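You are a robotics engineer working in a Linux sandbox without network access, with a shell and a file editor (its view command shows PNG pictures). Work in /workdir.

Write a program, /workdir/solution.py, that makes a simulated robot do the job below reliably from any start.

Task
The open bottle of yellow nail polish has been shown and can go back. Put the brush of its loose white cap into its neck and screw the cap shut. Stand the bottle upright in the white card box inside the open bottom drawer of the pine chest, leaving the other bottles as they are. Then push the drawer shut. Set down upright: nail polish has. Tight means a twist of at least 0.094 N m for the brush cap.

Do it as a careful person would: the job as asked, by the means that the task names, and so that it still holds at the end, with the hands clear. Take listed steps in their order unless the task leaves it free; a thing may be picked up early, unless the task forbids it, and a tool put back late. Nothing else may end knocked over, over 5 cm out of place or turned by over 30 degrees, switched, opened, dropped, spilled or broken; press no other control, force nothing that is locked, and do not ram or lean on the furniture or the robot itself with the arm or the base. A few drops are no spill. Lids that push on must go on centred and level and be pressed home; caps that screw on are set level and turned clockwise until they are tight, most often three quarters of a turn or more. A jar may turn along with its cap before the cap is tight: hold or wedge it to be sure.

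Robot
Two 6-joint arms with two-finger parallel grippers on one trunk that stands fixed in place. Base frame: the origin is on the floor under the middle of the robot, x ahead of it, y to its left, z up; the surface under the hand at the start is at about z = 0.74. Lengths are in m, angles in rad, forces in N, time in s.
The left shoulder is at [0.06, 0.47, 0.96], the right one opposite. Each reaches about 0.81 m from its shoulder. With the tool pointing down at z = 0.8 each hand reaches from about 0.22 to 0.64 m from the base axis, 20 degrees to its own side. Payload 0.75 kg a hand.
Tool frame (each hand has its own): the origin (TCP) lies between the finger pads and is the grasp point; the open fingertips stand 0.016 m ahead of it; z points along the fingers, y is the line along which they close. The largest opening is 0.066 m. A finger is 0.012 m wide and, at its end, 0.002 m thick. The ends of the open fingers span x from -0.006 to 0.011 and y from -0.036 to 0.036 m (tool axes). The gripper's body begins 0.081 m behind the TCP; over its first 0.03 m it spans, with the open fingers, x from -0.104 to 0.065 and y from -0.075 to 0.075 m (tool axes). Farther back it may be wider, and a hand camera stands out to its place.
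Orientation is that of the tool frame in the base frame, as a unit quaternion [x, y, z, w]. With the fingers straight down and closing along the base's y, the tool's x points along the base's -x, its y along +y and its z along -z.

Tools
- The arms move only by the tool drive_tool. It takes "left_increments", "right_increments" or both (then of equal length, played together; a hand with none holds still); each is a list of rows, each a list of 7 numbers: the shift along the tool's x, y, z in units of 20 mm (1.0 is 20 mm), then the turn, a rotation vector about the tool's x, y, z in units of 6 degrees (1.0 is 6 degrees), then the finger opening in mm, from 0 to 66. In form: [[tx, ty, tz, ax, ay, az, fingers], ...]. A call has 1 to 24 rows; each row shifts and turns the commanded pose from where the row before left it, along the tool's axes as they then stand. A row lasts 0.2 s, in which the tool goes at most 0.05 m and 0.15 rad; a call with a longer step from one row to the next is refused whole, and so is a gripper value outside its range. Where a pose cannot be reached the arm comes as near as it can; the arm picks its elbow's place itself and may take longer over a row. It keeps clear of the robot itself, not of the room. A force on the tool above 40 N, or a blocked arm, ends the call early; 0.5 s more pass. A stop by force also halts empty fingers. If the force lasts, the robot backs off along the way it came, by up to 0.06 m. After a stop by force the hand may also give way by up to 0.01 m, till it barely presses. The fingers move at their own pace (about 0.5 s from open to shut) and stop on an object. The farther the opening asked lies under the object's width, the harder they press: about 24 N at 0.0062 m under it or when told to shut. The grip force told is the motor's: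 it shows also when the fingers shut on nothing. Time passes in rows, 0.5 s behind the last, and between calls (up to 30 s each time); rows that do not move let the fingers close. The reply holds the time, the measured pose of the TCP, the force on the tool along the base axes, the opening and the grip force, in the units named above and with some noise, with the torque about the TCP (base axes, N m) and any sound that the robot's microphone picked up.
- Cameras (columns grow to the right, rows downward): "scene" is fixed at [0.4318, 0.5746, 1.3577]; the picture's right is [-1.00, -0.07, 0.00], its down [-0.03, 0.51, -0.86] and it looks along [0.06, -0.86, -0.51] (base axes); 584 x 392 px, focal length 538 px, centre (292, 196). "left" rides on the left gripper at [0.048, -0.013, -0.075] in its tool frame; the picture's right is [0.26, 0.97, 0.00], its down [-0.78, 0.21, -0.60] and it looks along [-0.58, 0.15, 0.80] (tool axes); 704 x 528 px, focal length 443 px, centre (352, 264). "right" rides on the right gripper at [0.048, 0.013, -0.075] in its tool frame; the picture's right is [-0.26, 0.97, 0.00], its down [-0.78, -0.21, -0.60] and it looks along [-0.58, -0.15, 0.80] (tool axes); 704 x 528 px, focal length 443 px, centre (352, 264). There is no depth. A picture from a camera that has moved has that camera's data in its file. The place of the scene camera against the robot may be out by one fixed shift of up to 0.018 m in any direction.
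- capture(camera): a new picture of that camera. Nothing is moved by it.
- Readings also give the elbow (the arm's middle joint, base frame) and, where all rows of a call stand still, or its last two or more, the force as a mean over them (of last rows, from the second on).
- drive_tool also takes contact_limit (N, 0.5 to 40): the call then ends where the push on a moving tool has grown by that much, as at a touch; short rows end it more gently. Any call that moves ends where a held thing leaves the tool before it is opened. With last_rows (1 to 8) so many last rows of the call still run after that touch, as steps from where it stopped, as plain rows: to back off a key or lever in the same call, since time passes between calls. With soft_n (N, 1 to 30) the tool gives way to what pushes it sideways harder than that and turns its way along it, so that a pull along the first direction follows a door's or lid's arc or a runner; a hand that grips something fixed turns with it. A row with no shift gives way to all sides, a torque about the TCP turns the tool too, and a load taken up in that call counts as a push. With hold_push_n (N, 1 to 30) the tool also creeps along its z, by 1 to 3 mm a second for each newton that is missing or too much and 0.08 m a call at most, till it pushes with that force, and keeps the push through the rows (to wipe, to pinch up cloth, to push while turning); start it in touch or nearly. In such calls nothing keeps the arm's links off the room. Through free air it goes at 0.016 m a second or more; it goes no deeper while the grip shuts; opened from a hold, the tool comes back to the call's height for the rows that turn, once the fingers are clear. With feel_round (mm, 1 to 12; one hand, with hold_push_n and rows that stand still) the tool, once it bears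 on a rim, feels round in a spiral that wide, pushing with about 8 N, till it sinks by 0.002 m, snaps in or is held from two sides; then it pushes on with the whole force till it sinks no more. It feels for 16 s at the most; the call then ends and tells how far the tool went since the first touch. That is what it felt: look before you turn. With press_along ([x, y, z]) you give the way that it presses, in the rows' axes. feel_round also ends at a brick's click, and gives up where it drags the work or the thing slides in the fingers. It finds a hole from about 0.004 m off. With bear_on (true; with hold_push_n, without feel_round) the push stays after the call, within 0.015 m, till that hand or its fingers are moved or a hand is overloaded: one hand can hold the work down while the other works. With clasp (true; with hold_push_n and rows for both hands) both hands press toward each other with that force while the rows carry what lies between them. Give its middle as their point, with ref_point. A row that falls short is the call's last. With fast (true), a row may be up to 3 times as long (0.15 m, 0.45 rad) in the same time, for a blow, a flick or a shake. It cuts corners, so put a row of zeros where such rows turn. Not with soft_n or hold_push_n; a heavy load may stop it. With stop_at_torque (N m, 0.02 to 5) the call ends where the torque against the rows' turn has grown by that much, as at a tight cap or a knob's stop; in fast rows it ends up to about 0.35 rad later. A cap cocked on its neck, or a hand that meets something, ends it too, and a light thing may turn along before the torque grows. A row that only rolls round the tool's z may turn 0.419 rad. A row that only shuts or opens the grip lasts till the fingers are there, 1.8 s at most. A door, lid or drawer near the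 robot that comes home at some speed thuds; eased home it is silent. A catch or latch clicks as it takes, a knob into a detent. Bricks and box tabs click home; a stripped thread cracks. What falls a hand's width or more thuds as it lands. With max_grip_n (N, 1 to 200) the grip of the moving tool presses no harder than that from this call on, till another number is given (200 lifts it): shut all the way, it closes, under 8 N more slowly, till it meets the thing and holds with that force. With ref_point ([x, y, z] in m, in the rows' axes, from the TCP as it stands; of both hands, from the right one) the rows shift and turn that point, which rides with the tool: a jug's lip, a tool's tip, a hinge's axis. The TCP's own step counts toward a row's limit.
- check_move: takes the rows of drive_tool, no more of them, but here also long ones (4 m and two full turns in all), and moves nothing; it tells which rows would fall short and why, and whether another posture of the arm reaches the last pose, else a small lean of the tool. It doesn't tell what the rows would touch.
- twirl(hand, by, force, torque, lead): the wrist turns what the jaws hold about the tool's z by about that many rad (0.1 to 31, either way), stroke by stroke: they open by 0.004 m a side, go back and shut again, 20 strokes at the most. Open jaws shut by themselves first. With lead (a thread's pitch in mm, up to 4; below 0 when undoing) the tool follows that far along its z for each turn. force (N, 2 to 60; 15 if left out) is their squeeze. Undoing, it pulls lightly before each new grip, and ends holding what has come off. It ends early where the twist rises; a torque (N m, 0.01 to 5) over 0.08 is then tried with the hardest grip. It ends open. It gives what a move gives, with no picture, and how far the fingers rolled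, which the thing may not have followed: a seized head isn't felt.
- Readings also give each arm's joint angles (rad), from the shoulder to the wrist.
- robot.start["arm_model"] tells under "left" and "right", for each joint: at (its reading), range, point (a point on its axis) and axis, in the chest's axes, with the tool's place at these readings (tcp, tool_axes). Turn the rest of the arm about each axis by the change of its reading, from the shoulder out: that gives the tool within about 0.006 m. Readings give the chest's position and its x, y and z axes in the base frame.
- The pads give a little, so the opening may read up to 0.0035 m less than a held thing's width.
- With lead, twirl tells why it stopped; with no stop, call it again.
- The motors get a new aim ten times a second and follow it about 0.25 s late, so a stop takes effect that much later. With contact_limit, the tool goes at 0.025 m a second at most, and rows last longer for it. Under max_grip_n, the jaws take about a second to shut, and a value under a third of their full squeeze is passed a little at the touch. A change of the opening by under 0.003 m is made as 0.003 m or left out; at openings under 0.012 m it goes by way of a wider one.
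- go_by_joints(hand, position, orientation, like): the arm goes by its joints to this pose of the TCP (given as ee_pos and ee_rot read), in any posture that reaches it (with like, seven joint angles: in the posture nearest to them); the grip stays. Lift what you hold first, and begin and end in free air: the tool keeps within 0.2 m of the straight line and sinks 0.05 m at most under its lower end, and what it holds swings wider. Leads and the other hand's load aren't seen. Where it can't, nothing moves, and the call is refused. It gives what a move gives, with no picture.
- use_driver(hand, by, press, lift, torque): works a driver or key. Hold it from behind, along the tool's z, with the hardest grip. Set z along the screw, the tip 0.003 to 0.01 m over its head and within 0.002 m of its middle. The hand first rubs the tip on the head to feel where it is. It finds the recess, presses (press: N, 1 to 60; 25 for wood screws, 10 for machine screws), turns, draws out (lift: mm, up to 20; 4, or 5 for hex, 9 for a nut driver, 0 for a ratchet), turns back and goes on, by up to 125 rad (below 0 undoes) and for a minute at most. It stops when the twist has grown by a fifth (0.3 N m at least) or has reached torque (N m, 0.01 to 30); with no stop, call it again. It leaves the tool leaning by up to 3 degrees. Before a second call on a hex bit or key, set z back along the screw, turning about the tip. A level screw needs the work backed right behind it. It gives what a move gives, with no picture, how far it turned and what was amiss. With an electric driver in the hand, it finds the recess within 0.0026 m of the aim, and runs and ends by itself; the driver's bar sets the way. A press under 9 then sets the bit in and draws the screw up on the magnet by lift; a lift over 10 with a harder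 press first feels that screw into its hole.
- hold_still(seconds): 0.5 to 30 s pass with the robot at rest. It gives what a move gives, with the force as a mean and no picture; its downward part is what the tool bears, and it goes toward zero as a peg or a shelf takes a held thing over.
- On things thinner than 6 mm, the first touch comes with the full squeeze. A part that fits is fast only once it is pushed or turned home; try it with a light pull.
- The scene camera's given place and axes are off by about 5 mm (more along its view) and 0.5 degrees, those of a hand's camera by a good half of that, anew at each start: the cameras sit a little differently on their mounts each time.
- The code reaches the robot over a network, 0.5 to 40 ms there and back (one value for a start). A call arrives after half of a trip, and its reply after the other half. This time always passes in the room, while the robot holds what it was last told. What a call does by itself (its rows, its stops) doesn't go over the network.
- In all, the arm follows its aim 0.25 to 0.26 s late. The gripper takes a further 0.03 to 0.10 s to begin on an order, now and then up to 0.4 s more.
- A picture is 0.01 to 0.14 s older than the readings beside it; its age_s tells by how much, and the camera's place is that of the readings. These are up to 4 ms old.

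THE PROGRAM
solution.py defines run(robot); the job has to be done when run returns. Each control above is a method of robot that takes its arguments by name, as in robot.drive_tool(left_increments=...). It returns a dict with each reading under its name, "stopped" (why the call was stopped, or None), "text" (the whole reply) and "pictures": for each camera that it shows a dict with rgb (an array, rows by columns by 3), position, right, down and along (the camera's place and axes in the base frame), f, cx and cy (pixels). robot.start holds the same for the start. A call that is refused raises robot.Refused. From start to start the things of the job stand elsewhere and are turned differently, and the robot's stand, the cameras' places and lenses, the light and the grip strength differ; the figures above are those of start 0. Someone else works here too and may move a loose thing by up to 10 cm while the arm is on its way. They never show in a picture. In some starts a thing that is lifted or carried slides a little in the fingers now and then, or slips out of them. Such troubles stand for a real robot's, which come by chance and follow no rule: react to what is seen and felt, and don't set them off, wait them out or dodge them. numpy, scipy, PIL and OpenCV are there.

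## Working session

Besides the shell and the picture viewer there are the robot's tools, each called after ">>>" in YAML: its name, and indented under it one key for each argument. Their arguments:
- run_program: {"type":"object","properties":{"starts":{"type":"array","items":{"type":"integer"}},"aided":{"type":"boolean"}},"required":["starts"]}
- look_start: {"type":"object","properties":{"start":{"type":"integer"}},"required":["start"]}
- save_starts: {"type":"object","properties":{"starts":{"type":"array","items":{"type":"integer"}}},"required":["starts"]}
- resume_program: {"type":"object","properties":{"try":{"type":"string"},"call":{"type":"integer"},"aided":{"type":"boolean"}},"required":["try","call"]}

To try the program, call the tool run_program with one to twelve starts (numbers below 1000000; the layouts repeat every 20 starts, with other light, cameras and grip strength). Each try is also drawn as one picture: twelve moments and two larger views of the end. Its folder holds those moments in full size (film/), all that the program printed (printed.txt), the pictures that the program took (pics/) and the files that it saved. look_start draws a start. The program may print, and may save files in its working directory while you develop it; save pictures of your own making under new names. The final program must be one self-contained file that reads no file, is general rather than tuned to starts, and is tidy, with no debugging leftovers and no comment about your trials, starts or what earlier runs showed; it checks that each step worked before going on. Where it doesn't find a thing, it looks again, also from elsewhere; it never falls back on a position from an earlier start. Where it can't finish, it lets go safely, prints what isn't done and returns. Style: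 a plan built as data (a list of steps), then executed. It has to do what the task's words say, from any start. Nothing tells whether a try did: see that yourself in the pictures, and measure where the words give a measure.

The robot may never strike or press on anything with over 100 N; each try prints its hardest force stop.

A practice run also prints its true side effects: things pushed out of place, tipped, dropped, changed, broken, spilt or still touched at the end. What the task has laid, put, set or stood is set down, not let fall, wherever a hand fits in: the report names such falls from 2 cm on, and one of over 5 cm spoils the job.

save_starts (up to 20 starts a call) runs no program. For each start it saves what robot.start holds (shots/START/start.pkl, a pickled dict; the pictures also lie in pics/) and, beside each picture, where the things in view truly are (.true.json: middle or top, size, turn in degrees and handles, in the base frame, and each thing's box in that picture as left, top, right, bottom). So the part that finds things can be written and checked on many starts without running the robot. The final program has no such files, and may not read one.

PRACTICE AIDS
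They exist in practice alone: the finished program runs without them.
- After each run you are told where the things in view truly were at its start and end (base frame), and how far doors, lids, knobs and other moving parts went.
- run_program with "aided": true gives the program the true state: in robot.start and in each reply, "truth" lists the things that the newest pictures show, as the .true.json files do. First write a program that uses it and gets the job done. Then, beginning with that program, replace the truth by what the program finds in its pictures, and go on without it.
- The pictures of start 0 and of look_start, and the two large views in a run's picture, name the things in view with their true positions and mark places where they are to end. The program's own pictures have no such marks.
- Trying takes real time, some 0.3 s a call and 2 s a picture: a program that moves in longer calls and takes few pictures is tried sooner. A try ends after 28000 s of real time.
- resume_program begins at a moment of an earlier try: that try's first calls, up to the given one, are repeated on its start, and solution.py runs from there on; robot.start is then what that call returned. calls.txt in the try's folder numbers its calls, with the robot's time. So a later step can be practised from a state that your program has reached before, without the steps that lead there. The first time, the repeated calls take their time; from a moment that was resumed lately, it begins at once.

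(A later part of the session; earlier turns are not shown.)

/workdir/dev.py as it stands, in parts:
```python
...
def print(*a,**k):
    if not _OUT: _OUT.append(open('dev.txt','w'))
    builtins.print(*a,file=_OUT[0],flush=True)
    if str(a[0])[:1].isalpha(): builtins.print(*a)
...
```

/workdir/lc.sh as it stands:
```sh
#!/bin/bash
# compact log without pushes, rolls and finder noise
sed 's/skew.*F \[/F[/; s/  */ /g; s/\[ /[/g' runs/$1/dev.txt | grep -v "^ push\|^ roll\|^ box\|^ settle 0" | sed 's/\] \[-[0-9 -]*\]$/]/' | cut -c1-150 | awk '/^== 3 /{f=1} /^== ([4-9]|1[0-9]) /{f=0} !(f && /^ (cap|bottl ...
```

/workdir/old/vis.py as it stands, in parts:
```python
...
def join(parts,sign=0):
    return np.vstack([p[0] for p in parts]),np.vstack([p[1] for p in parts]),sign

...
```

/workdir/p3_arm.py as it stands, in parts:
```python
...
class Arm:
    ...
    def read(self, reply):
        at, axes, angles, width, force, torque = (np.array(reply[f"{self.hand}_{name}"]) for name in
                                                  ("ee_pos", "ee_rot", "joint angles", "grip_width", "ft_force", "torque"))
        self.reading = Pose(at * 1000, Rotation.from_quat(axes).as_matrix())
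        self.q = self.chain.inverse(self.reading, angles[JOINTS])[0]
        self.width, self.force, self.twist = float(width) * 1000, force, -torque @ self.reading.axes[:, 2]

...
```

>>> run_program:
  starts: [140,141,142,143,146,148,150,153,155,156,158,159]
  aided: true

```text
start 140: the program ran to its end; ended at 455 s after 239 calls; force stops 0; side effects: none; picture: runs/037_start140/film.png
truly, at the start (base frame, m): nail polish bottle middle [0.3, -0.036, 0.765], turned 10.0 degrees; bottom drawer middle [0.643, -0.247, 0.831], slid to 0.253 (shut 0.0, open 0.27); brush cap middle [0.33, 0.0, 0.769], turned -90.0 degrees; swatch plate middle [0.45, 0.04, 0.745], turned -90.0 degrees; brush cap middle [0.552, -0.125, 0.84], turned -94.0 degrees; nail polish bottle middle [0.552, -0.125, 0.827], turned -94.0 degrees; buffing block middle [0.53, 0.04, 0.752], turned -86.0 degrees; brush cap middle [0.616, -0.122, 0.843], turned -70.0 degrees; brush cap middle [0.601, -0.153, 0.843], turned -105.0 degrees; card box middle [0.536, -0.202, 0.818], turned -93.0 degrees; brush cap middle [0.545, -0.271, 0.84], turned -94.0 degrees; nail polish bottle middle [0.616, -0.122, 0.824], turned -70.0 degrees; brush cap middle [0.545, -0.362, 0.836], turned -60.0 degrees; nail polish bottle middle [0.601, -0.153, 0.824], turned -105.0 degrees; brush cap middle [0.611, -0.181, 0.843], turned -85.0 degrees; brush cap middle [0.595, -0.21, 0.843], turned -80.0 degrees
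truly, at the end (base frame, m): nail polish bottle middle [0.79, -0.186, 0.827], turned -99.0 degrees; bottom drawer middle [0.896, -0.247, 0.831], slid to -0.0 (shut 0.0, open 0.27); brush cap middle [0.49, 0.365, 0.779], turned -90.0 degrees; settled polish bottle middle [0.49, 0.365, 0.765], turned -90.0 degrees; face cloth middle [0.302, 0.538, 0.743], its own corners [[0.18, 0.64, 0.744], [0.198, 0.424, 0.743], [0.417, 0.44, 0.743], [0.4, 0.657, 0.743]], 100% lying open; nail dryer middle [0.572, 0.24, 0.802], turned -90.0 degrees; practice nail middle [0.46, -0.5, 0.753], turned -90.0 degrees; swatch plate middle [0.45, 0.04, 0.745], turned -90.0 degrees; nail dryer switch middle [0.605, 0.19, 0.758], turned to -11.0 degrees (shut -11.0, open 11.0); mixer cup middle [0.632, 0.46, 0.796], turned to 0.0 degrees (shut 0.0, open 360.0); practice nail middle [0.46, -0.56, 0.753], turned -90.0 degrees; polish mixer middle [0.62, 0.46, 0.761], turned -90.0 degrees; buffing block middle [0.53, 0.04, 0.752], turned -86.0 degrees
truly, parts that move: bottom drawer slides from 0 (shut) to 270 (open) mm: 253 at the start, -0 to 253 on the way, -0 at the end; mix key slides from 0 (shut) to 2 (open) mm: -0 at the start, -0 to -0 on the way, -0 at the end; dryer fan turns from 0 (shut) to 360 (open) degrees: 0 at the start, 0 to 0 on the way, 0 at the end; nail dryer switch turns from -11 (shut) to 11 (open) degrees: -11 at the start, -11 to -11 on the way, -11 at the end; mixer cup turns from 0 (shut) to 360 (open) degrees: 0 at the start, 0 to 0 on the way, 0 at the end
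Could not put the brush into the neck: the bottle is not seen where it should be
STOP stopped in row 20 (right hand): the force on the tool changed by as much as was asked; the commanded pose now lies on the row's line, as far along as the tool got
The bottle is shut tight and stands in the card box, and the drawer is shut.
END call 239 t 455.3

start 141: the program ran to its end; ended at 438 s after 222 calls; force stops 0; side effects: none; picture: runs/037_start141/film.png
truly, at the start (base frame, m): nail polish bottle middle [0.233, -0.009, 0.765], turned 99.0 degrees; bottom drawer middle [0.643, -0.247, 0.831], slid to 0.253 (shut 0.0, open 0.27); brush cap middle [0.517, -0.279, 0.84], turned -94.0 degrees; brush cap middle [0.545, -0.271, 0.84], turned -94.0 degrees; brush cap middle [0.33, 0.0, 0.769], turned -90.0 degrees; brush cap middle [0.545, -0.362, 0.836], turned -60.0 degrees; nail polish bottle middle [0.517, -0.279, 0.827], turned -94.0 degrees; brush cap middle [0.581, -0.319, 0.833], turned -120.0 degrees; brush cap middle [0.592, -0.266, 0.843], turned -98.0 degrees; nail polish bottle middle [0.545, -0.271, 0.827], turned -94.0 degrees; brush cap middle [0.589, -0.294, 0.833], turned -50.0 degrees; nail polish bottle middle [0.545, -0.362, 0.823], turned -60.0 degrees; brush cap middle [0.594, -0.362, 0.833], turned -90.0 degrees; brush cap middle [0.607, -0.312, 0.833], turned -90.0 degrees; brush cap middle [0.605, -0.239, 0.843], turned -90.0 degrees; brush cap middle [0.595, -0.21, 0.843], turned -80.0 degrees
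truly, at the end (base frame, m): nail polish bottle middle [0.794, -0.176, 0.827], turned -10.0 degrees; bottom drawer middle [0.896, -0.247, 0.831], slid to -0.0 (shut 0.0, open 0.27); nail dryer middle [0.572, 0.24, 0.802], turned -90.0 degrees; practice nail middle [0.46, -0.5, 0.753], turned -90.0 degrees; swatch plate middle [0.45, 0.04, 0.745], turned -90.0 degrees; nail dryer switch middle [0.605, 0.19, 0.758], turned to -11.0 degrees (shut -11.0, open 11.0); brush cap middle [0.57, -0.495, 0.78], turned -90.0 degrees; practice nail middle [0.46, -0.56, 0.753], turned -90.0 degrees; buffing block middle [0.53, 0.04, 0.752], turned -86.0 degrees
truly, parts that move: bottom drawer slides from 0 (shut) to 270 (open) mm: 253 at the start, -0 to 253 on the way, -0 at the end; mix key slides from 0 (shut) to 2 (open) mm: -0 at the start, -0 to -0 on the way, -0 at the end; nail dryer switch turns from -11 (shut) to 11 (open) degrees: -11 at the start, -11 to -11 on the way, -11 at the end
STOP stopped in row 17 (right hand): the force on the tool changed by as much as was asked; the commanded pose now lies on the row's line, as far along as the tool got
The bottle is shut tight and stands in the card box, and the drawer is shut.
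END call 222 t 438.1

start 142: the program ran to its end; ended at 482 s after 247 calls; force stops 0; side effects: none; picture: runs/037_start142/film.png
truly, at the start (base frame, m): nail polish bottle middle [0.275, 0.09, 0.765], turned 34.0 degrees; white card box top [0.485, -0.152, 0.802], turned -93.0 degrees; bottom drawer middle [0.593, -0.198, 0.831], slid to 0.253 (shut 0.0, open 0.27); brush cap middle [0.28, 0.05, 0.769], turned -90.0 degrees; swatch plate middle [0.4, 0.09, 0.745], turned -90.0 degrees; brush cap middle [0.467, -0.229, 0.84], turned -94.0 degrees; brush cap middle [0.502, -0.075, 0.84], turned -94.0 degrees; brush cap middle [0.495, -0.221, 0.84], turned -94.0 degrees; buffing block middle [0.48, 0.09, 0.752], turned -86.0 degrees; brush cap middle [0.495, -0.312, 0.836], turned -60.0 degrees; nail polish bottle middle [0.467, -0.229, 0.827], turned -94.0 degrees; brush cap middle [0.542, -0.216, 0.843], turned -98.0 degrees; nail polish bottle middle [0.495, -0.221, 0.827], turned -94.0 degrees; brush cap middle [0.531, -0.269, 0.833], turned -120.0 degrees; brush cap middle [0.539, -0.244, 0.833], turned -50.0 degrees; brush cap middle [0.566, -0.072, 0.843], turned -70.0 degrees
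truly, at the end (base frame, m): nail polish bottle middle [0.742, -0.136, 0.827], turned -100.0 degrees; bottom drawer middle [0.846, -0.198, 0.831], slid to -0.0 (shut 0.0, open 0.27); nail dryer middle [0.522, 0.29, 0.802], turned -90.0 degrees; swatch plate middle [0.4, 0.09, 0.745], turned -90.0 degrees; practice nail middle [0.41, -0.45, 0.753], turned -90.0 degrees; brush cap middle [0.52, -0.445, 0.78], turned -90.0 degrees; buffing block middle [0.48, 0.09, 0.752], turned -86.0 degrees; practice nail middle [0.41, -0.51, 0.753], turned -90.0 degrees; top coat bottle middle [0.52, -0.445, 0.765], turned -90.0 degrees; brush cap middle [0.59, -0.445, 0.78], turned -90.0 degrees; practice nail middle [0.41, -0.57, 0.753], turned -90.0 degrees; gel polish bottle middle [0.59, -0.445, 0.765], turned -90.0 degrees
truly, parts that move: bottom drawer slides from 0 (shut) to 270 (open) mm: 253 at the start, -0 to 253 on the way, -0 at the end; mix key slides from 0 (shut) to 2 (open) mm: -0 at the start, -0 to -0 on the way, -0 at the end; nail dryer switch turns from -11 (shut) to 11 (open) degrees: -11 at the start, -11 to -11 on the way, -11 at the end
STOP stopped in row 24 (right hand): the force on the tool changed by as much as was asked; the commanded pose now lies on the row's line, as far along as the tool got
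The bottle is shut tight and stands in the card box, and the drawer is shut.
END call 247 t 481.9

start 143: the program ran to its end; ended at 471 s after 246 calls; force stops 0; side effects: none; picture: runs/037_start143/film.png
truly, at the start (base frame, m): nail polish bottle middle [0.323, -0.094, 0.765], turned 21.0 degrees; white card box top [0.485, -0.202, 0.802], turned -93.0 degrees; bottom drawer middle [0.593, -0.248, 0.831], slid to 0.253 (shut 0.0, open 0.27); brush cap middle [0.28, 0.0, 0.769], turned -90.0 degrees; brush cap middle [0.467, -0.279, 0.84], turned -94.0 degrees; brush cap middle [0.495, -0.271, 0.84], turned -94.0 degrees; brush cap middle [0.495, -0.362, 0.836], turned -60.0 degrees; swatch plate middle [0.4, 0.04, 0.745], turned -90.0 degrees; nail polish bottle middle [0.467, -0.279, 0.827], turned -94.0 degrees; brush cap middle [0.502, -0.125, 0.84], turned -94.0 degrees; brush cap middle [0.542, -0.266, 0.843], turned -98.0 degrees; nail polish bottle middle [0.495, -0.271, 0.827], turned -94.0 degrees; brush cap middle [0.531, -0.319, 0.833], turned -120.0 degrees; brush cap middle [0.545, -0.211, 0.843], turned -80.0 degrees; brush cap middle [0.539, -0.294, 0.833], turned -50.0 degrees; brush cap middle [0.555, -0.239, 0.843], turned -90.0 degrees
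truly, at the end (base frame, m): nail polish bottle middle [0.743, -0.178, 0.827], turned -99.0 degrees; bottom drawer middle [0.846, -0.248, 0.831], slid to -0.0 (shut 0.0, open 0.27); brush cap middle [0.44, 0.365, 0.779], turned -90.0 degrees; brush cap middle [0.41, 0.42, 0.779], turned -90.0 degrees; settled polish bottle middle [0.44, 0.365, 0.765], turned -90.0 degrees; settled polish bottle middle [0.41, 0.42, 0.765], turned -90.0 degrees; face cloth middle [0.252, 0.538, 0.743], its own corners [[0.13, 0.64, 0.744], [0.148, 0.424, 0.743], [0.367, 0.44, 0.743], [0.35, 0.657, 0.743]], 100% lying open; nail dryer middle [0.522, 0.24, 0.802], turned -90.0 degrees; practice nail middle [0.41, -0.5, 0.753], turned -90.0 degrees; nail dryer switch middle [0.555, 0.19, 0.758], turned to -11.0 degrees (shut -11.0, open 11.0); swatch plate middle [0.4, 0.04, 0.745], turned -90.0 degrees; mixer cup middle [0.582, 0.46, 0.796], turned to 0.0 degrees (shut 0.0, open 360.0); polish mixer middle [0.57, 0.46, 0.761], turned -90.0 degrees; buffing block middle [0.48, 0.04, 0.752], turned -86.0 degrees; practice nail middle [0.41, -0.56, 0.753], turned -90.0 degrees
truly, parts that move: bottom drawer slides from 0 (shut) to 270 (open) mm: 253 at the start, -0 to 253 on the way, -0 at the end; dryer fan turns from 0 (shut) to 360 (open) degrees: 0 at the start, 0 to 0 on the way, 0 at the end; mix key slides from 0 (shut) to 2 (open) mm: -0 at the start, -0 to -0 on the way, -0 at the end; nail dryer switch turns from -11 (shut) to 11 (open) degrees: -11 at the start, -11 to -11 on the way, -11 at the end; mixer cup turns from 0 (shut) to 360 (open) degrees: 0 at the start, 0 to 0 on the way, 0 at the end
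STOP stopped in row 23 (right hand): the force on the tool changed by as much as was asked; the commanded pose now lies on the row's line, as far along as the tool got
The bottle is shut tight and stands in the card box, and the drawer is shut.
END call 246 t 470.9

start 146: the program ran to its end; ended at 503 s after 270 calls; force stops 1, the hardest at 40 N; side effects: none; picture: runs/037_start146/film.png
truly, at the start (base frame, m): nail polish bottle middle [0.398, -0.026, 0.765], turned 155.0 degrees; white card box top [0.536, -0.202, 0.802], turned -93.0 degrees; bottom drawer middle [0.643, -0.247, 0.831], slid to 0.253 (shut 0.0, open 0.27); brush cap middle [0.33, 0.0, 0.769], turned -90.0 degrees; swatch plate middle [0.45, 0.04, 0.745], turned -90.0 degrees; brush cap middle [0.552, -0.125, 0.84], turned -94.0 degrees; buffing block middle [0.53, 0.04, 0.752], turned -86.0 degrees; brush cap middle [0.517, -0.279, 0.84], turned -94.0 degrees; brush cap middle [0.616, -0.122, 0.843], turned -70.0 degrees; brush cap middle [0.601, -0.153, 0.843], turned -105.0 degrees; card box middle [0.536, -0.202, 0.818], turned -93.0 degrees; brush cap middle [0.545, -0.271, 0.84], turned -94.0 degrees; brush cap middle [0.545, -0.362, 0.836], turned -60.0 degrees; nail polish bottle middle [0.517, -0.279, 0.827], turned -94.0 degrees; brush cap middle [0.611, -0.181, 0.843], turned -85.0 degrees; brush cap middle [0.595, -0.21, 0.843], turned -80.0 degrees
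truly, at the end (base frame, m): nail polish bottle middle [0.792, -0.178, 0.827], turned -9.0 degrees; bottom drawer middle [0.896, -0.247, 0.831], slid to -0.0 (shut 0.0, open 0.27); nail dryer middle [0.572, 0.24, 0.802], turned -90.0 degrees; practice nail middle [0.46, -0.5, 0.753], turned -90.0 degrees; swatch plate middle [0.45, 0.04, 0.745], turned -90.0 degrees; brush cap middle [0.57, -0.495, 0.78], turned -90.0 degrees; nail dryer switch middle [0.605, 0.19, 0.758], turned to -11.0 degrees (shut -11.0, open 11.0); practice nail middle [0.46, -0.56, 0.753], turned -90.0 degrees; buffing block middle [0.53, 0.04, 0.752], turned -86.0 degrees; top coat bottle middle [0.57, -0.495, 0.765], turned -90.0 degrees
truly, parts that move: bottom drawer slides from 0 (shut) to 270 (open) mm: 253 at the start, -0 to 253 on the way, -0 at the end; nail dryer switch turns from -11 (shut) to 11 (open) degrees: -11 at the start, -11 to -11 on the way, -11 at the end; dryer fan turns from 0 (shut) to 360 (open) degrees: 0 at the start, 0 to 0 on the way, 0 at the end
STOP stopped in row 19 (right hand): the force on the tool passed its limit at 40 N (the readings are from after the stop); the commanded pose is now the measured one
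The bottle is shut tight and stands in the card box, and the drawer is shut.
END call 270 t 503.1

start 148: the program ran to its end; ended at 514 s after 270 calls; force stops 1, the hardest at 40 N; side effects: none; picture: runs/037_start148/film.png
truly, at the start (base frame, m): nail polish bottle middle [0.378, -0.119, 0.765], turned -52.0 degrees; white card box top [0.536, -0.202, 0.802], turned -93.0 degrees; bottom drawer middle [0.643, -0.247, 0.831], slid to 0.253 (shut 0.0, open 0.27); brush cap middle [0.545, -0.362, 0.836], turned -60.0 degrees; brush cap middle [0.517, -0.279, 0.84], turned -94.0 degrees; brush cap middle [0.545, -0.271, 0.84], turned -94.0 degrees; nail polish bottle middle [0.545, -0.362, 0.823], turned -60.0 degrees; brush cap middle [0.33, 0.0, 0.769], turned -90.0 degrees; nail polish bottle middle [0.517, -0.279, 0.827], turned -94.0 degrees; brush cap middle [0.581, -0.319, 0.833], turned -120.0 degrees; brush cap middle [0.594, -0.362, 0.833], turned -90.0 degrees; nail polish bottle middle [0.545, -0.271, 0.827], turned -94.0 degrees; brush cap middle [0.589, -0.294, 0.833], turned -50.0 degrees; brush cap middle [0.592, -0.266, 0.843], turned -98.0 degrees; nail polish bottle middle [0.581, -0.319, 0.822], turned -120.0 degrees; brush cap middle [0.607, -0.312, 0.833], turned -90.0 degrees
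truly, at the end (base frame, m): nail polish bottle middle [0.792, -0.178, 0.827], turned -9.0 degrees; bottom drawer middle [0.896, -0.247, 0.831], slid to -0.0 (shut 0.0, open 0.27); brush cap middle [0.46, 0.42, 0.779], turned -90.0 degrees; brush cap middle [0.49, 0.365, 0.779], turned -90.0 degrees; settled polish bottle middle [0.46, 0.42, 0.765], turned -90.0 degrees; settled polish bottle middle [0.49, 0.365, 0.765], turned -90.0 degrees; face cloth middle [0.302, 0.538, 0.743], its own corners [[0.18, 0.64, 0.744], [0.198, 0.424, 0.743], [0.417, 0.44, 0.743], [0.4, 0.657, 0.743]], 100% lying open; nail dryer middle [0.572, 0.24, 0.802], turned -90.0 degrees; mix key middle [0.573, 0.436, 0.78], slid to -0.0 (shut 0.0, open 0.002); practice nail middle [0.46, -0.5, 0.753], turned -90.0 degrees; swatch plate middle [0.45, 0.04, 0.745], turned -90.0 degrees; nail dryer switch middle [0.605, 0.19, 0.758], turned to -11.0 degrees (shut -11.0, open 11.0); practice nail middle [0.46, -0.56, 0.753], turned -90.0 degrees; mixer cup middle [0.632, 0.46, 0.796], turned to 0.0 degrees (shut 0.0, open 360.0); polish mixer middle [0.62, 0.46, 0.761], turned -90.0 degrees; buffing block middle [0.53, 0.04, 0.752], turned -86.0 degrees
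truly, parts that move: bottom drawer slides from 0 (shut) to 270 (open) mm: 253 at the start, -0 to 253 on the way, -0 at the end; nail dryer switch turns from -11 (shut) to 11 (open) degrees: -11 at the start, -11 to -11 on the way, -11 at the end; mix key slides from 0 (shut) to 2 (open) mm: -0 at the start, -0 to -0 on the way, -0 at the end; mixer cup turns from 0 (shut) to 360 (open) degrees: 0 at the start, 0 to 0 on the way, 0 at the end
STOP stopped in row 4 (right hand): the force on the tool passed its limit at 40 N (the readings are from after the stop); the commanded pose is now the measured one
Could not make room around the bottle: stopped in row 4 (right hand): the force on the tool passed its limit at 40 N (the readings are from after the stop); the commanded pose is now the measured one
STOP stopped in row 5 (right hand): the force on the tool changed by as much as was asked; the commanded pose now lies on the row's line, as far along as the tool got
The bottle is shut tight and stands in the card box, and the drawer is shut.
END call 270 t 514.5

start 150: the program ran to its end; ended at 486 s after 250 calls; force stops 0; side effects: none; picture: runs/037_start150/film.png
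truly, at the start (base frame, m): nail polish bottle middle [0.351, 0.004, 0.765], turned -72.0 degrees; white card box top [0.486, -0.202, 0.802], turned -93.0 degrees; bottom drawer middle [0.593, -0.247, 0.831], slid to 0.253 (shut 0.0, open 0.27); brush cap middle [0.467, -0.279, 0.84], turned -94.0 degrees; brush cap middle [0.495, -0.362, 0.836], turned -60.0 degrees; brush cap middle [0.495, -0.271, 0.84], turned -94.0 degrees; brush cap middle [0.531, -0.319, 0.833], turned -120.0 degrees; nail polish bottle middle [0.467, -0.279, 0.827], turned -94.0 degrees; brush cap middle [0.542, -0.266, 0.843], turned -98.0 degrees; brush cap middle [0.539, -0.294, 0.833], turned -50.0 degrees; brush cap middle [0.544, -0.362, 0.833], turned -90.0 degrees; brush cap middle [0.28, 0.0, 0.769], turned -90.0 degrees; nail polish bottle middle [0.495, -0.362, 0.823], turned -60.0 degrees; nail polish bottle middle [0.495, -0.271, 0.827], turned -94.0 degrees; brush cap middle [0.557, -0.312, 0.833], turned -90.0 degrees; brush cap middle [0.555, -0.239, 0.843], turned -90.0 degrees
truly, at the end (base frame, m): nail polish bottle middle [0.741, -0.178, 0.827], turned 171.0 degrees; bottom drawer middle [0.846, -0.247, 0.831], slid to -0.0 (shut 0.0, open 0.27); nail dryer middle [0.522, 0.24, 0.802], turned -90.0 degrees; nail dryer switch middle [0.555, 0.19, 0.758], turned to -11.0 degrees (shut -11.0, open 11.0); practice nail middle [0.41, -0.5, 0.753], turned -90.0 degrees; swatch plate middle [0.4, 0.04, 0.745], turned -90.0 degrees; brush cap middle [0.52, -0.495, 0.78], turned -90.0 degrees; buffing block middle [0.48, 0.04, 0.752], turned -86.0 degrees; top coat bottle middle [0.52, -0.495, 0.765], turned -90.0 degrees; practice nail middle [0.41, -0.56, 0.753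], turned -90.0 degrees; brush cap middle [0.59, -0.495, 0.78], turned -90.0 degrees
truly, parts that move: bottom drawer slides from 0 (shut) to 270 (open) mm: 253 at the start, -0 to 253 on the way, -0 at the end; mix key slides from 0 (shut) to 2 (open) mm: -0 at the start, -0 to -0 on the way, -0 at the end; dryer fan turns from 0 (shut) to 360 (open) degrees: 0 at the start, 0 to 0 on the way, 0 at the end; nail dryer switch turns from -11 (shut) to 11 (open) degrees: -11 at the start, -11 to -11 on the way, -11 at the end
STOP stopped in row 18 (right hand): the force on the tool changed by as much as was asked; the commanded pose now lies on the row's line, as far along as the tool got
The bottle is shut tight and stands in the card box, and the drawer is shut.
END call 250 t 485.9

start 153: the program ran to its end; ended at 437 s after 233 calls; force stops 0; side effects: none; picture: runs/037_start153/film.png
truly, at the start (base frame, m): nail polish bottle middle [0.29, -0.136, 0.765], turned -179.0 degrees; white card box top [0.535, -0.252, 0.802], turned -93.0 degrees; bottom drawer middle [0.643, -0.298, 0.831], slid to 0.253 (shut 0.0, open 0.27); brush cap middle [0.33, -0.05, 0.769], turned -90.0 degrees; brush cap middle [0.517, -0.329, 0.84], turned -94.0 degrees; brush cap middle [0.545, -0.412, 0.836], turned -60.0 degrees; brush cap middle [0.545, -0.321, 0.84], turned -94.0 degrees; swatch plate middle [0.45, -0.01, 0.745], turned -90.0 degrees; nail polish bottle middle [0.517, -0.329, 0.827], turned -94.0 degrees; brush cap middle [0.581, -0.369, 0.833], turned -120.0 degrees; nail polish bottle middle [0.545, -0.412, 0.823], turned -60.0 degrees; brush cap middle [0.594, -0.412, 0.833], turned -90.0 degrees; nail polish bottle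 middle [0.545, -0.321, 0.827], turned -94.0 degrees; brush cap middle [0.592, -0.316, 0.843], turned -98.0 degrees; brush cap middle [0.589, -0.344, 0.833], turned -50.0 degrees; brush cap middle [0.607, -0.363, 0.833], turned -90.0 degrees
truly, at the end (base frame, m): nail polish bottle middle [0.793, -0.235, 0.827], turned 80.0 degrees; bottom drawer middle [0.896, -0.298, 0.831], slid to -0.0 (shut 0.0, open 0.27); nail dryer middle [0.572, 0.19, 0.802], turned -90.0 degrees; practice nail middle [0.46, -0.55, 0.753], turned -90.0 degrees; nail dryer switch middle [0.605, 0.14, 0.758], turned to -11.0 degrees (shut -11.0, open 11.0); swatch plate middle [0.45, -0.01, 0.745], turned -90.0 degrees; brush cap middle [0.57, -0.545, 0.78], turned -90.0 degrees
truly, parts that move: bottom drawer slides from 0 (shut) to 270 (open) mm: 253 at the start, -0 to 253 on the way, -0 at the end; mix key slides from 0 (shut) to 2 (open) mm: -0 at the start, -0 to -0 on the way, -0 at the end; nail dryer switch turns from -11 (shut) to 11 (open) degrees: -11 at the start, -11 to -11 on the way, -11 at the end; dryer fan turns from 0 (shut) to 360 (open) degrees: 0 at the start, 0 to 0 on the way, 0 at the end
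STOP stopped in row 9 (right hand): the force on the tool changed by as much as was asked; the commanded pose now lies on the row's line, as far along as the tool got
The bottle is shut tight and stands in the card box, and the drawer is shut.
END call 233 t 436.7

start 155: the program ran to its end; ended at 488 s after 263 calls; force stops 0; side effects: none; picture: runs/037_start155/film.png
truly, at the start (base frame, m): nail polish bottle middle [0.413, -0.04, 0.765], turned -56.0 degrees; white card box top [0.535, -0.202, 0.802], turned -93.0 degrees; bottom drawer middle [0.643, -0.248, 0.831], slid to 0.253 (shut 0.0, open 0.27); brush cap middle [0.517, -0.279, 0.84], turned -94.0 degrees; brush cap middle [0.33, 0.0, 0.769], turned -90.0 degrees; brush cap middle [0.545, -0.271, 0.84], turned -94.0 degrees; nail polish bottle middle [0.517, -0.279, 0.827], turned -94.0 degrees; brush cap middle [0.545, -0.362, 0.836], turned -60.0 degrees; nail polish bottle middle [0.545, -0.271, 0.827], turned -94.0 degrees; swatch plate middle [0.45, 0.04, 0.745], turned -90.0 degrees; brush cap middle [0.592, -0.266, 0.843], turned -98.0 degrees; card box middle [0.535, -0.202, 0.818], turned -93.0 degrees; brush cap middle [0.581, -0.319, 0.833], turned -120.0 degrees; brush cap middle [0.589, -0.294, 0.833], turned -50.0 degrees; brush cap middle [0.595, -0.211, 0.843], turned -80.0 degrees; brush cap middle [0.552, -0.125, 0.84], turned -94.0 degrees
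truly, at the end (base frame, m): nail polish bottle middle [0.794, -0.178, 0.827], turned 171.0 degrees; bottom drawer middle [0.896, -0.248, 0.831], slid to -0.0 (shut 0.0, open 0.27); nail dryer middle [0.572, 0.24, 0.802], turned -90.0 degrees; practice nail middle [0.46, -0.5, 0.753], turned -90.0 degrees; swatch plate middle [0.45, 0.04, 0.745], turned -90.0 degrees; nail dryer switch middle [0.605, 0.19, 0.758], turned to -11.0 degrees (shut -11.0, open 11.0); brush cap middle [0.57, -0.495, 0.78], turned -90.0 degrees; practice nail middle [0.46, -0.56, 0.753], turned -90.0 degrees; buffing block middle [0.53, 0.04, 0.752], turned -86.0 degrees; top coat bottle middle [0.57, -0.495, 0.765], turned -90.0 degrees
truly, parts that move: bottom drawer slides from 0 (shut) to 270 (open) mm: 253 at the start, -0 to 253 on the way, -0 at the end; nail dryer switch turns from -11 (shut) to 11 (open) degrees: -11 at the start, -11 to -11 on the way, -11 at the end
STOP stopped in row 20 (right hand): the force on the tool changed by as much as was asked; the commanded pose now lies on the row's line, as far along as the tool got
The bottle is shut tight and stands in the card box, and the drawer is shut.
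END call 263 t 488.5

start 156: the program ran to its end; ended at 495 s after 257 calls; force stops 0; side effects: none; picture: runs/037_start156/film.png
truly, at the start (base frame, m): nail polish bottle middle [0.346, 0.025, 0.765], turned -104.0 degrees; white card box top [0.485, -0.202, 0.802], turned -93.0 degrees; bottom drawer middle [0.593, -0.248, 0.831], slid to 0.253 (shut 0.0, open 0.27); brush cap middle [0.28, 0.0, 0.769], turned -90.0 degrees; brush cap middle [0.467, -0.279, 0.84], turned -94.0 degrees; brush cap middle [0.502, -0.125, 0.84], turned -94.0 degrees; brush cap middle [0.495, -0.271, 0.84], turned -94.0 degrees; swatch plate middle [0.4, 0.04, 0.745], turned -90.0 degrees; nail polish bottle middle [0.467, -0.279, 0.827], turned -94.0 degrees; nail polish bottle middle [0.502, -0.125, 0.827], turned -94.0 degrees; buffing block middle [0.48, 0.04, 0.752], turned -86.0 degrees; brush cap middle [0.542, -0.266, 0.843], turned -98.0 degrees; brush cap middle [0.545, -0.211, 0.843], turned -80.0 degrees; nail polish bottle middle [0.495, -0.271, 0.827], turned -94.0 degrees; brush cap middle [0.495, -0.362, 0.836], turned -60.0 degrees; card box middle [0.485, -0.202, 0.818], turned -93.0 degrees
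truly, at the end (base frame, m): nail polish bottle middle [0.742, -0.185, 0.827], turned 79.0 degrees; bottom drawer middle [0.846, -0.248, 0.831], slid to -0.0 (shut 0.0, open 0.27); brush cap middle [0.41, 0.42, 0.779], turned -90.0 degrees; brush cap middle [0.44, 0.365, 0.779], turned -90.0 degrees; settled polish bottle middle [0.41, 0.42, 0.765], turned -90.0 degrees; settled polish bottle middle [0.44, 0.365, 0.765], turned -90.0 degrees; face cloth middle [0.252, 0.538, 0.743], its own corners [[0.13, 0.64, 0.744], [0.148, 0.424, 0.743], [0.367, 0.44, 0.743], [0.35, 0.657, 0.743]], 100% lying open; mix key middle [0.523, 0.436, 0.78], slid to -0.0 (shut 0.0, open 0.002); nail dryer middle [0.522, 0.24, 0.802], turned -90.0 degrees; practice nail middle [0.41, -0.5, 0.753], turned -90.0 degrees; nail dryer switch middle [0.555, 0.19, 0.758], turned to -11.0 degrees (shut -11.0, open 11.0); mixer cup middle [0.582, 0.46, 0.796], turned to 0.0 degrees (shut 0.0, open 360.0); swatch plate middle [0.4, 0.04, 0.745], turned -90.0 degrees; polish mixer middle [0.57, 0.46, 0.761], turned -90.0 degrees; buffing block middle [0.48, 0.04, 0.752], turned -86.0 degrees; practice nail middle [0.41, -0.56, 0.753], turned -90.0 degrees
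truly, parts that move: bottom drawer slides from 0 (shut) to 270 (open) mm: 253 at the start, -0 to 253 on the way, -0 at the end; mix key slides from 0 (shut) to 2 (open) mm: -0 at the start, -0 to -0 on the way, -0 at the end; dryer fan turns from 0 (shut) to 360 (open) degrees: 0 at the start, 0 to 0 on the way, 0 at the end; nail dryer switch turns from -11 (shut) to 11 (open) degrees: -11 at the start, -11 to -11 on the way, -11 at the end; mixer cup turns from 0 (shut) to 360 (open) degrees: 0 at the start, 0 to 0 on the way, 0 at the end
STOP stopped in row 16 (right hand): the force on the tool changed by as much as was asked; the commanded pose now lies on the row's line, as far along as the tool got
The bottle is shut tight and stands in the card box, and the drawer is shut.
END call 257 t 495.4

start 158: the program ran to its end; ended at 465 s after 244 calls; force stops 0; side effects: none; picture: runs/037_start158/film.png
truly, at the start (base frame, m): nail polish bottle middle [0.275, -0.115, 0.765], turned 180.0 degrees; white card box top [0.486, -0.202, 0.802], turned -93.0 degrees; bottom drawer middle [0.593, -0.247, 0.831], slid to 0.253 (shut 0.0, open 0.27); brush cap middle [0.28, 0.0, 0.769], turned -90.0 degrees; brush cap middle [0.467, -0.279, 0.84], turned -94.0 degrees; brush cap middle [0.495, -0.271, 0.84], turned -94.0 degrees; brush cap middle [0.495, -0.362, 0.836], turned -60.0 degrees; nail polish bottle middle [0.467, -0.279, 0.827], turned -94.0 degrees; brush cap middle [0.502, -0.125, 0.84], turned -94.0 degrees; brush cap middle [0.542, -0.266, 0.843], turned -98.0 degrees; brush cap middle [0.531, -0.319, 0.833], turned -120.0 degrees; nail polish bottle middle [0.495, -0.271, 0.827], turned -94.0 degrees; swatch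 plate middle [0.4, 0.04, 0.745], turned -90.0 degrees; brush cap middle [0.539, -0.294, 0.833], turned -50.0 degrees; brush cap middle [0.545, -0.21, 0.843], turned -80.0 degrees; brush cap middle [0.555, -0.239, 0.843], turned -90.0 degrees
truly, at the end (base frame, m): nail polish bottle middle [0.743, -0.182, 0.827], turned -10.0 degrees; bottom drawer middle [0.846, -0.247, 0.831], slid to -0.0 (shut 0.0, open 0.27); brush cap middle [0.44, 0.365, 0.779], turned -90.0 degrees; brush cap middle [0.41, 0.42, 0.779], turned -90.0 degrees; settled polish bottle middle [0.44, 0.365, 0.765], turned -90.0 degrees; settled polish bottle middle [0.41, 0.42, 0.765], turned -90.0 degrees; face cloth middle [0.252, 0.538, 0.743], its own corners [[0.13, 0.64, 0.744], [0.148, 0.424, 0.743], [0.367, 0.44, 0.743], [0.35, 0.657, 0.743]], 100% lying open; mix key middle [0.523, 0.436, 0.78], slid to -0.0 (shut 0.0, open 0.002); nail dryer middle [0.522, 0.24, 0.802], turned -90.0 degrees; nail dryer switch middle [0.555, 0.19, 0.758], turned to -11.0 degrees (shut -11.0, open 11.0); practice nail middle [0.41, -0.5, 0.753], turned -90.0 degrees; swatch plate middle [0.4, 0.04, 0.745], turned -90.0 degrees; mixer cup middle [0.582, 0.46, 0.796], turned to 0.0 degrees (shut 0.0, open 360.0); polish mixer middle [0.57, 0.46, 0.761], turned -90.0 degrees; buffing block middle [0.48, 0.04, 0.752], turned -86.0 degrees; practice nail middle [0.41, -0.56, 0.753], turned -90.0 degrees
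truly, parts that move: bottom drawer slides from 0 (shut) to 270 (open) mm: 253 at the start, -0 to 253 on the way, -0 at the end; mix key slides from 0 (shut) to 2 (open) mm: -0 at the start, -0 to -0 on the way, -0 at the end; dryer fan turns from 0 (shut) to 360 (open) degrees: 0 at the start, 0 to 0 on the way, 0 at the end; nail dryer switch turns from -11 (shut) to 11 (open) degrees: -11 at the start, -11 to -11 on the way, -11 at the end; mixer cup turns from 0 (shut) to 360 (open) degrees: 0 at the start, 0 to 0 on the way, 0 at the end
STOP stopped in row 14 (right hand): the force on the tool changed by as much as was asked; the commanded pose now lies on the row's line, as far along as the tool got
The bottle is shut tight and stands in the card box, and the drawer is shut.
END call 244 t 465.3

start 159: the program ran to its end; ended at 468 s after 254 calls; force stops 0; side effects: none; picture: runs/037_start159/film.png
truly, at the start (base frame, m): nail polish bottle middle [0.245, -0.128, 0.765], turned -109.0 degrees; white card box top [0.536, -0.252, 0.802], turned -93.0 degrees; bottom drawer middle [0.643, -0.297, 0.831], slid to 0.253 (shut 0.0, open 0.27); brush cap middle [0.33, -0.05, 0.769], turned -90.0 degrees; swatch plate middle [0.45, -0.01, 0.745], turned -90.0 degrees; brush cap middle [0.517, -0.329, 0.84], turned -94.0 degrees; buffing block middle [0.53, -0.01, 0.752], turned -86.0 degrees; brush cap middle [0.545, -0.321, 0.84], turned -94.0 degrees; brush cap middle [0.552, -0.175, 0.84], turned -94.0 degrees; brush cap middle [0.545, -0.412, 0.836], turned -60.0 degrees; nail polish bottle middle [0.517, -0.329, 0.827], turned -94.0 degrees; nail polish bottle middle [0.552, -0.175, 0.827], turned -94.0 degrees;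 nail polish bottle middle [0.545, -0.321, 0.827], turned -94.0 degrees; nail polish bottle middle [0.545, -0.412, 0.823], turned -60.0 degrees; brush cap middle [0.581, -0.369, 0.833], turned -120.0 degrees; brush cap middle [0.592, -0.316, 0.843], turned -98.0 degrees
truly, at the end (base frame, m): nail polish bottle middle [0.792, -0.231, 0.827], turned 82.0 degrees; bottom drawer middle [0.896, -0.297, 0.831], slid to -0.0 (shut 0.0, open 0.27); brush cap middle [0.46, 0.37, 0.779], turned -90.0 degrees; brush cap middle [0.49, 0.315, 0.779], turned -90.0 degrees; settled polish bottle middle [0.46, 0.37, 0.765], turned -90.0 degrees; face cloth middle [0.302, 0.488, 0.743], its own corners [[0.18, 0.59, 0.744], [0.198, 0.374, 0.743], [0.417, 0.39, 0.743], [0.4, 0.607, 0.743]], 100% lying open; settled polish bottle middle [0.49, 0.315, 0.765], turned -90.0 degrees; mix key middle [0.573, 0.386, 0.78], slid to -0.0 (shut 0.0, open 0.002); nail dryer middle [0.572, 0.19, 0.802], turned -90.0 degrees; mixer cup middle [0.632, 0.41, 0.796], turned to 0.0 degrees (shut 0.0, open 360.0); polish mixer middle [0.62, 0.41, 0.761], turned -90.0 degrees; practice nail middle [0.46, -0.55, 0.753], turned -90.0 degrees; nail dryer switch middle [0.605, 0.14, 0.758], turned to -11.0 degrees (shut -11.0, open 11.0); swatch plate middle [0.45, -0.01, 0.745], turned -90.0 degrees
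truly, parts that move: bottom drawer slides from 0 (shut) to 270 (open) mm: 253 at the start, -0 to 253 on the way, -0 at the end; mix key slides from 0 (shut) to 2 (open) mm: -0 at the start, -0 to -0 on the way, -0 at the end; nail dryer switch turns from -11 (shut) to 11 (open) degrees: -11 at the start, -11 to -11 on the way, -11 at the end; dryer fan turns from 0 (shut) to 360 (open) degrees: 0 at the start, 0 to 0 on the way, 0 at the end; mixer cup turns from 0 (shut) to 360 (open) degrees: 0 at the start, 0 to 0 on the way, 0 at the end
STOP stopped in row 24 (right hand): the force on the tool changed by as much as was asked; the commanded pose now lies on the row's line, as far along as the tool got
The bottle is shut tight and stands in the card box, and the drawer is shut.
END call 254 t 468.2
```

```bash
cd /workdir; grep -c Lodged runs/037_*/dev.txt | tr '\n' ' '; echo; ./lc.sh 037_start148 | sed -n '/== 10 /,/== 12 /p' | head -50; echo ======; ./lc.sh 037_start140 | sed -n '/== 3 /,/== 9 /p' | head -24
```

```text
runs/037_start140/dev.txt:0 runs/037_start141/dev.txt:0 runs/037_start142/dev.txt:0 runs/037_start143/dev.txt:0 runs/037_start146/dev.txt:0 runs/037_start148/dev.txt:0 runs/037_start150/dev.txt:0 runs/037_start153/dev.txt:0 runs/037_start155/dev.txt:0 runs/037_start156/dev.txt:0 runs/037_start158/dev.txt:0 runs/037_start159/dev.txt:0 
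== 10 make room around the bottle: call 72 t 96.0
 look 20 call 77 r [379.9 -120.4 866. ] yaw 128 w 51.6 F[9. 8.4 1. ] Tz -0.02 G 0 | B[378 -119 765] y-52.0 t0 C[378 -119 781] y-11.0 t0
 cap 0.97 [379.5 -120.9 807.9] rel [0.2 0.7 58.1] lean 0.2 yaw -0
 bottle 0.90 [379.3 -120.5 736.2] rel [-0.1 0.7 129.8] lean 0.9 yaw 128
 settle 1 [0.9 1.1 0.2] -> [-0.4 -0.1 0.2]
 look 21 call 81 r [378.7 -122.4 820.9] yaw 128 w 51.6 F[9.6 11. -1.2] Tz 0.00 G 0 | B[378 -119 765] y-52.0 t0 C[378 -119 781] y-11.0 t0
 cap 0.97 [379.7 -121.2 808.4] rel [-0.3 -1.4 12.5] lean 0.8 yaw -0
 bottle 0.83 [379.1 -121.9 738.5] rel [0.1 0. 82.4] lean 0.4 yaw 128
 settle 2 [-0. 0.9 1.6] -> [0.5 0.4 0.8]
 settle 10 [-1.6 -1.5 -10.3] -> [-3.3 -4. -6.8]
STOP stopped in row 4 (right hand): the force on the tool passed its limit at 40 N (the readings are from after the stop); the commanded pose is now t
Could not make room around the bottle: stopped in row 4 (right hand): the force on the tool passed its limit at 40 N (the readings are from after the 
== 3 find the bottle and its cap: call 100 t 139.3
 look 22 call 107 r [297.9 -171.4 1048.6] yaw 90 w 52.1 F[-4.5 -4.2 -2.9] Tz -0.04 G 0 | B[321 -114 765] y-52.0 t0 C[321 -114 781] y-11.0 t0
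 bottle 0.69 [321.2 -118.7 740.3] rel [-113.5 -23.6 291.5] lean 2.6 yaw 37
 cap 0.96 [320.8 -119.2 810.4] rel [-98.8 -23.1 222.9] lean 0.6 yaw 0
== 9 set the cap on the neck: call 107 t 149.9
 look 23 call 111 r [320.3 -121.8 857.4] yaw 53 w 44.0 F[-1.5 -2.5 -5.1] Tz 0.08 G 0 | B[321 -114 765] y-52.0 t0 C[321 -114 781] y-11.0 t0
 cap 0.95 [323.1 -116.7 808.1] rel [-6.7 0.6 49.2] lean 0.7 yaw -0
 bottle 0.95 [322.3 -116.9 736. ] rel [-7.4 0.8 121.3] lean 1.2 yaw 37
== 10 make room around the bottle: call 111 t 155.6
== 11 screw the cap down: call 111 t 155.6
 look 24 call 117 r [323.6 -117.3 861.2] yaw -146 w 44.0 F[4.5 5.8 -1.4] Tz 0.01 G 0 | B[321 -114 765] y-52.0 t0 C[321 -114 781] y-11.0 t0
 cap 0.93 [323.8 -116.8 807.7] rel [1.1 -0.5 53.5] lean 0.9 yaw -0
 bottle 0.91 [324.8 -116.6 738.2] rel [3. -0.2 123. ] lean 0.4 yaw 38
 settle 2 [1.1 2.5 3.1] -> [-0.7 0.5 1. ]
 look 25 call 122 r [324. -117.9 836.9] yaw -146 w 44.0 F[-4.3 -7. -2.5] Tz -0.02 G 0 | B[321 -114 765] y-52.0 t0 C[321 -114 781] y-11.0 t0
 cap 0.90 [323.1 -117.1 807.4] rel [-0.1 -1.2 29.5] lean 0.8 yaw -0
 settle 3 [0.8 1.2 1.2] -> [-0.4 -0.1 0.3]
 look 26 call 128 r [323.6 -117.1 797.2] yaw -146 w 44.0 F[1.7 3. -0.5] Tz 0.00 G 0 | B[321 -114 765] y-52.0 t0 C[321 -114 781] y-11.0 t0
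 cap 0.94 [322.8 -116.8 807.7] rel [-0.6 -0.6 -10.5] lean 0.7 yaw -0
 look 27 call 135 r [322.6 -117.9 795.1] yaw -106 w 16.5 F[4.2 6.5 0.4] Tz 0.06 G 21 | B[320 -114 765] y-53.0 t1 C[320 -114 779] y29.0 t1
 cap 0.95 [322.5 -117.2 805.6] rel [0.6 -0.3 -10.5] lean 0.4 yaw 40
 bottle 0.84 [322.4 -117.4 735.7] rel [0.6 -0.1 59.4] lean 0.1 yaw 37
 settle 1 [-0.6 -0.5 -0.6] -> [0.1 -0.1 -0.2]
 look 28 call 141 r [322.3 -117.2 795.7] yaw -146 w 43.5 F[6. 8.6 -1.3] Tz 0.03 G 0 | B[320 -114 765] y-53.0 t0 C[320 -114 779] y29.0 t0
 cap 0.95 [321.3 -116.7 805.5] rel [-0.5 -1. -9.8] lean 0.6 yaw 40
 settle 7 [-1. 0.5 -0.2] -> [-0.3 0.2 0.5]
 look 29 call 150 r [321.3 -117.4 795.1] yaw -146 w 43.5 F[-0.2 -0.9 -1.4] Tz -0.06 G 0 | B[320 -114 765] y-53.0 t0 C[320 -114 779] y29.0 t0
 cap 0.94 [321.5 -116.7 805.6] rel [0.6 -0.5 -10.5] lean 0.6 yaw 40
 look 30 call 157 r [322.5 -121.8 793.4] yaw -106 w 17.0 F[5.2 9.8 0.4] Tz -0.04 G 21 | B[321 -118 765] y108.0 t0 C[321 -118 778] y69.0 t0
 cap 0.93 [322.3 -121.3 804.7] rel [0.4 -0.3 -11.3] lean 0.5 yaw 80
 bottle 0.82 [322.9 -121.5 735.8] rel [0.4 -0.2 57.6] lean 0.8 yaw 108
== 12 lift the bottle: call 157 t 235.9
======
== 3 find the bottle and its cap: call 22 t 27.0
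 look 6 call 25 r [299.4 -169.5 1046.1] yaw 90 w 66.0 F[0.1 0.7 -2.2] Tz -0.04 G 0 | B[300 -36 765] y10.0 t0 C[330 0 769] y-90.0 t0
 bottle 0.97 [299.5 -24.9 738. ] rel [-205.1 -1.5 271.6] lean 2.9 yaw 7
 cap 0.98 [328.1 10.3 797.8] rel [-227.2 -29.9 205.7] lean 1.2 yaw -0
== 6 bring the bottle within reach: call 25 t 33.8
== 7 pick up the cap: call 25 t 33.8
 look 7 call 29 r [326.9 9.7 863.9] yaw 54 w 43.9 F[-8.8 -16.1 -2. ] Tz 0.03 G 0 | B[265 11 765] y14.0 t0 C[330 0 769] y-90.0 t0
 cap 0.99 [326.4 7.7 800.5] rel [1.5 -0.9 63.5] lean 1.5 yaw -0
 look 8 call 32 r [326. 5.5 829.2] yaw 54 w 43.9 F[-0.1 -1.1 -0.1] Tz -0.00 G 0 | B[265 11 765] y14.0 t0 C[330 0 769] y-90.0 t0
 cap 1.00 [327. 6.3 800.8] rel [-1.4 -0.4 28.4] lean 0.1 yaw -0
 look 9 call 35 r [326.7 6.3 790.6] yaw 54 w 43.9 F[-1.3 -5.5 -0.7] Tz 0.01 G 0 | B[265 11 765] y14.0 t0 C[330 0 769] y-90.0 t0
 cap 0.96 [327. 7.1 800.7] rel [-0.8 0.2 -10.1] lean 0.2 yaw -0
 look 10 call 39 r [325.4 4.5 855.9] yaw 54 w 16.2 F[3.8 5.8 -1.8] Tz 0.01 G 22 | B[265 11 765] y14.0 t0 C[328 -2 835] y-90.0 t1
 cap 0.87 [326. 5.2 866. ] rel [-0.8 -0.1 -10.1] lean 0.9 yaw -0
== 8 put the brush into the neck: call 39 t 53.9
 look 11 call 43 r [298.7 -25.7 862.9] yaw 62 w 16.2 F[4. 8.8 -1.5] Tz 0.01 G 21 | B[265 11 765] y14.0 t0 C[302 -32 842] y-82.0 t0
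 cap 0.89 [299.2 -25. 872.9] rel [-0.8 -0.1 -10. ] lean 0.4 yaw 8
 bottle 0.35 [266.7 7.7 752.2] rel [-14.5 43.8 110.7] lean 1.6 yaw 97
Could not put the brush into the neck: the bottle is not seen where it should be
== 3 find the bottle and its cap: call 44 t 61.7
 look 12 call 48 r [300. -170.3 1047.2] yaw 90 w 16.2 F[-1.7 0.1 -2.4] Tz -0.05 G 22 | B[265 11 765] y14.0 t0 C[301 -178 1029] y-53.0 t12
 look 13 call 51 r [269.2 -120.8 1013.6] yaw 34 w 16.2 F[-2.3 -5.7 -7.1] Tz 0.01 G 22 | B[265 11 765] y14.0 t0 C[270 -127 994] y-109.0 t7
 bottle 0.94 [265.2 15.4 739.1] rel [-104.2 116.5 263.6] lean 0.4 yaw 101
== 6 bring the bottle within reach: call 51 t 70.2
```

```bash
cd /workdir && cat > f8.py <<'E'
# tightening: reading and true relative angle over the last strides
import re,glob,sys,numpy as np
for f in sorted(glob.glob('runs/%s*/dev.txt'%sys.argv[1])):
    s=open(f).read()
    if 'tighten the cap: call' not in s: continue
    t=s[s.rindex('tighten the cap: call'):];u=t[t.index('take the bottle back'):];t=t[:t.index('take the bottle back')]
    R=[(float(a),float(w),re.findall(r'y(-?[\d.]+)',r)) for a,w,r in re.findall(r'roll lag \S+ Tz (\S+) w (\S+) (.*)',t)]
    idle=np.mean([a for a,w,_ in R if w>30][-5:]);G=[(a,(float(y[1])-float(y[0]))%360 if len(y)==2 else np.nan) for a,w,y in R if w<30]
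    e=re.findall(r'B\[.*?\] y(\S+) t\d+ C\[.*?\] y(\S+)',u)
    print(f[9:17],'n %d idle %.2f'%(len(G),idle),' '.join('%.2f@%.0f'%g for g in G[-7:]),'| end',[(float(c)-float(b))%360 for b,c in e][:3],re.findall(r'G (\d+)',u)[2])
E
python f8.py 037; python f8.py 031
```

```text
start140 n 19 idle 0.03 0.04@228 0.08@222 0.04@215 0.05@208 0.06@201 0.18@195 0.23@188 | end [188.0, 188.0, 188.0] 21
start141 n 21 idle 0.03 0.07@98 0.07@91 0.07@85 0.14@78 0.17@71 0.19@65 0.20@58 | end [58.0, 58.0, 58.0] 0
start142 n 19 idle 0.03 0.07@30 0.03@23 0.08@17 0.12@10 0.13@3 0.22@357 0.22@350 | end [350.0, 350.0, 350.0] 21
start143 n 21 idle 0.06 0.08@188 0.07@180 0.06@174 0.11@167 0.18@161 0.21@154 0.30@147 | end [148.0, 148.0, 148.0] 21
start146 n 20 idle 0.04 0.06@69 0.03@62 0.04@56 0.13@49 0.16@43 0.22@36 0.26@30 | end [31.0, 31.0, 31.0] 20
start148 n 3 idle 0.04 0.24@316 0.30@310 0.26@310 | end [311.0, 311.0, 311.0] 21
start150 n 21 idle 0.02 0.06@321 0.06@315 0.07@308 0.10@301 0.15@294 0.20@288 0.24@281 | end [282.0, 282.0, 282.0] 22
start153 n 21 idle 0.03 0.08@43 0.07@36 0.06@29 0.12@23 0.11@16 0.18@9 0.24@3 | end [3.0, 3.0, 3.0] 0
start155 n 21 idle 0.03 0.05@321 0.04@314 0.08@308 0.14@301 0.16@295 0.21@288 0.37@283 | end [283.0, 283.0, 283.0] 20
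start156 n 21 idle 0.04 0.05@264 0.07@257 0.08@250 0.08@244 0.14@237 0.19@230 0.24@223 | end [224.0, 224.0, 224.0] 19
start158 n 23 idle 0.04 0.07@37 0.06@30 0.04@23 0.11@17 0.16@9 0.21@2 0.24@356 | end [356.0, 356.0, 356.0] 0
start159 n 21 idle 0.03 0.04@306 0.05@299 0.10@293 0.08@287 0.11@280 0.18@273 0.24@267 | end [267.0, 267.0, 267.0] 20
start105 n 21 idle 0.02 0.07@339 0.05@332 0.06@325 0.05@318 0.05@311 0.20@305 0.20@298 | end [298.0, 298.0, 298.0] 21
start109 n 20 idle 0.03 0.04@179 0.05@172 0.03@166 0.04@159 0.11@152 0.18@145 0.20@139 | end [139.0, 139.0, 139.0] 0
start120 n 22 idle 0.03 0.07@237 0.05@230 0.05@223 0.12@217 0.15@210 0.25@203 0.21@202 | end [203.0, 203.0, 203.0] 21
start121 n 21 idle 0.04 0.00@93 0.03@86 0.09@80 0.13@73 0.17@66 0.20@61 0.21@54 | end [54.0, 54.0, 54.0] 0
start127 n 20 idle 0.03 0.06@187 0.04@181 0.03@173 0.06@167 0.12@160 0.19@154 0.22@147 | end [147.0, 147.0, 147.0] 0
start131 n 21 idle 0.04 0.07@207 0.06@200 0.03@193 0.10@186 0.17@180 0.23@173 0.21@166 | end [167.0, 167.0, 166.0] 20
start132 n 22 idle 0.03 0.05@175 0.05@168 0.05@161 0.15@154 0.15@147 0.28@141 0.41@135 | end [135.0, 135.0, 135.0] 0
start134 n 22 idle 0.03 0.03@122 0.03@115 0.08@108 0.06@101 0.11@95 0.19@88 0.20@81 | end [82.0, 82.0, 82.0] 0
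start137 n 23 idle 0.03 0.07@186 0.06@179 -0.01@172 0.12@165 0.16@159 0.23@152 0.24@145 | end [146.0, 146.0, 146.0] 22
start138 n 20 idle 0.03 0.08@30 0.04@23 0.05@17 0.06@10 0.19@3 0.15@356 0.26@350 | end [350.0, 350.0, 350.0] 21
```

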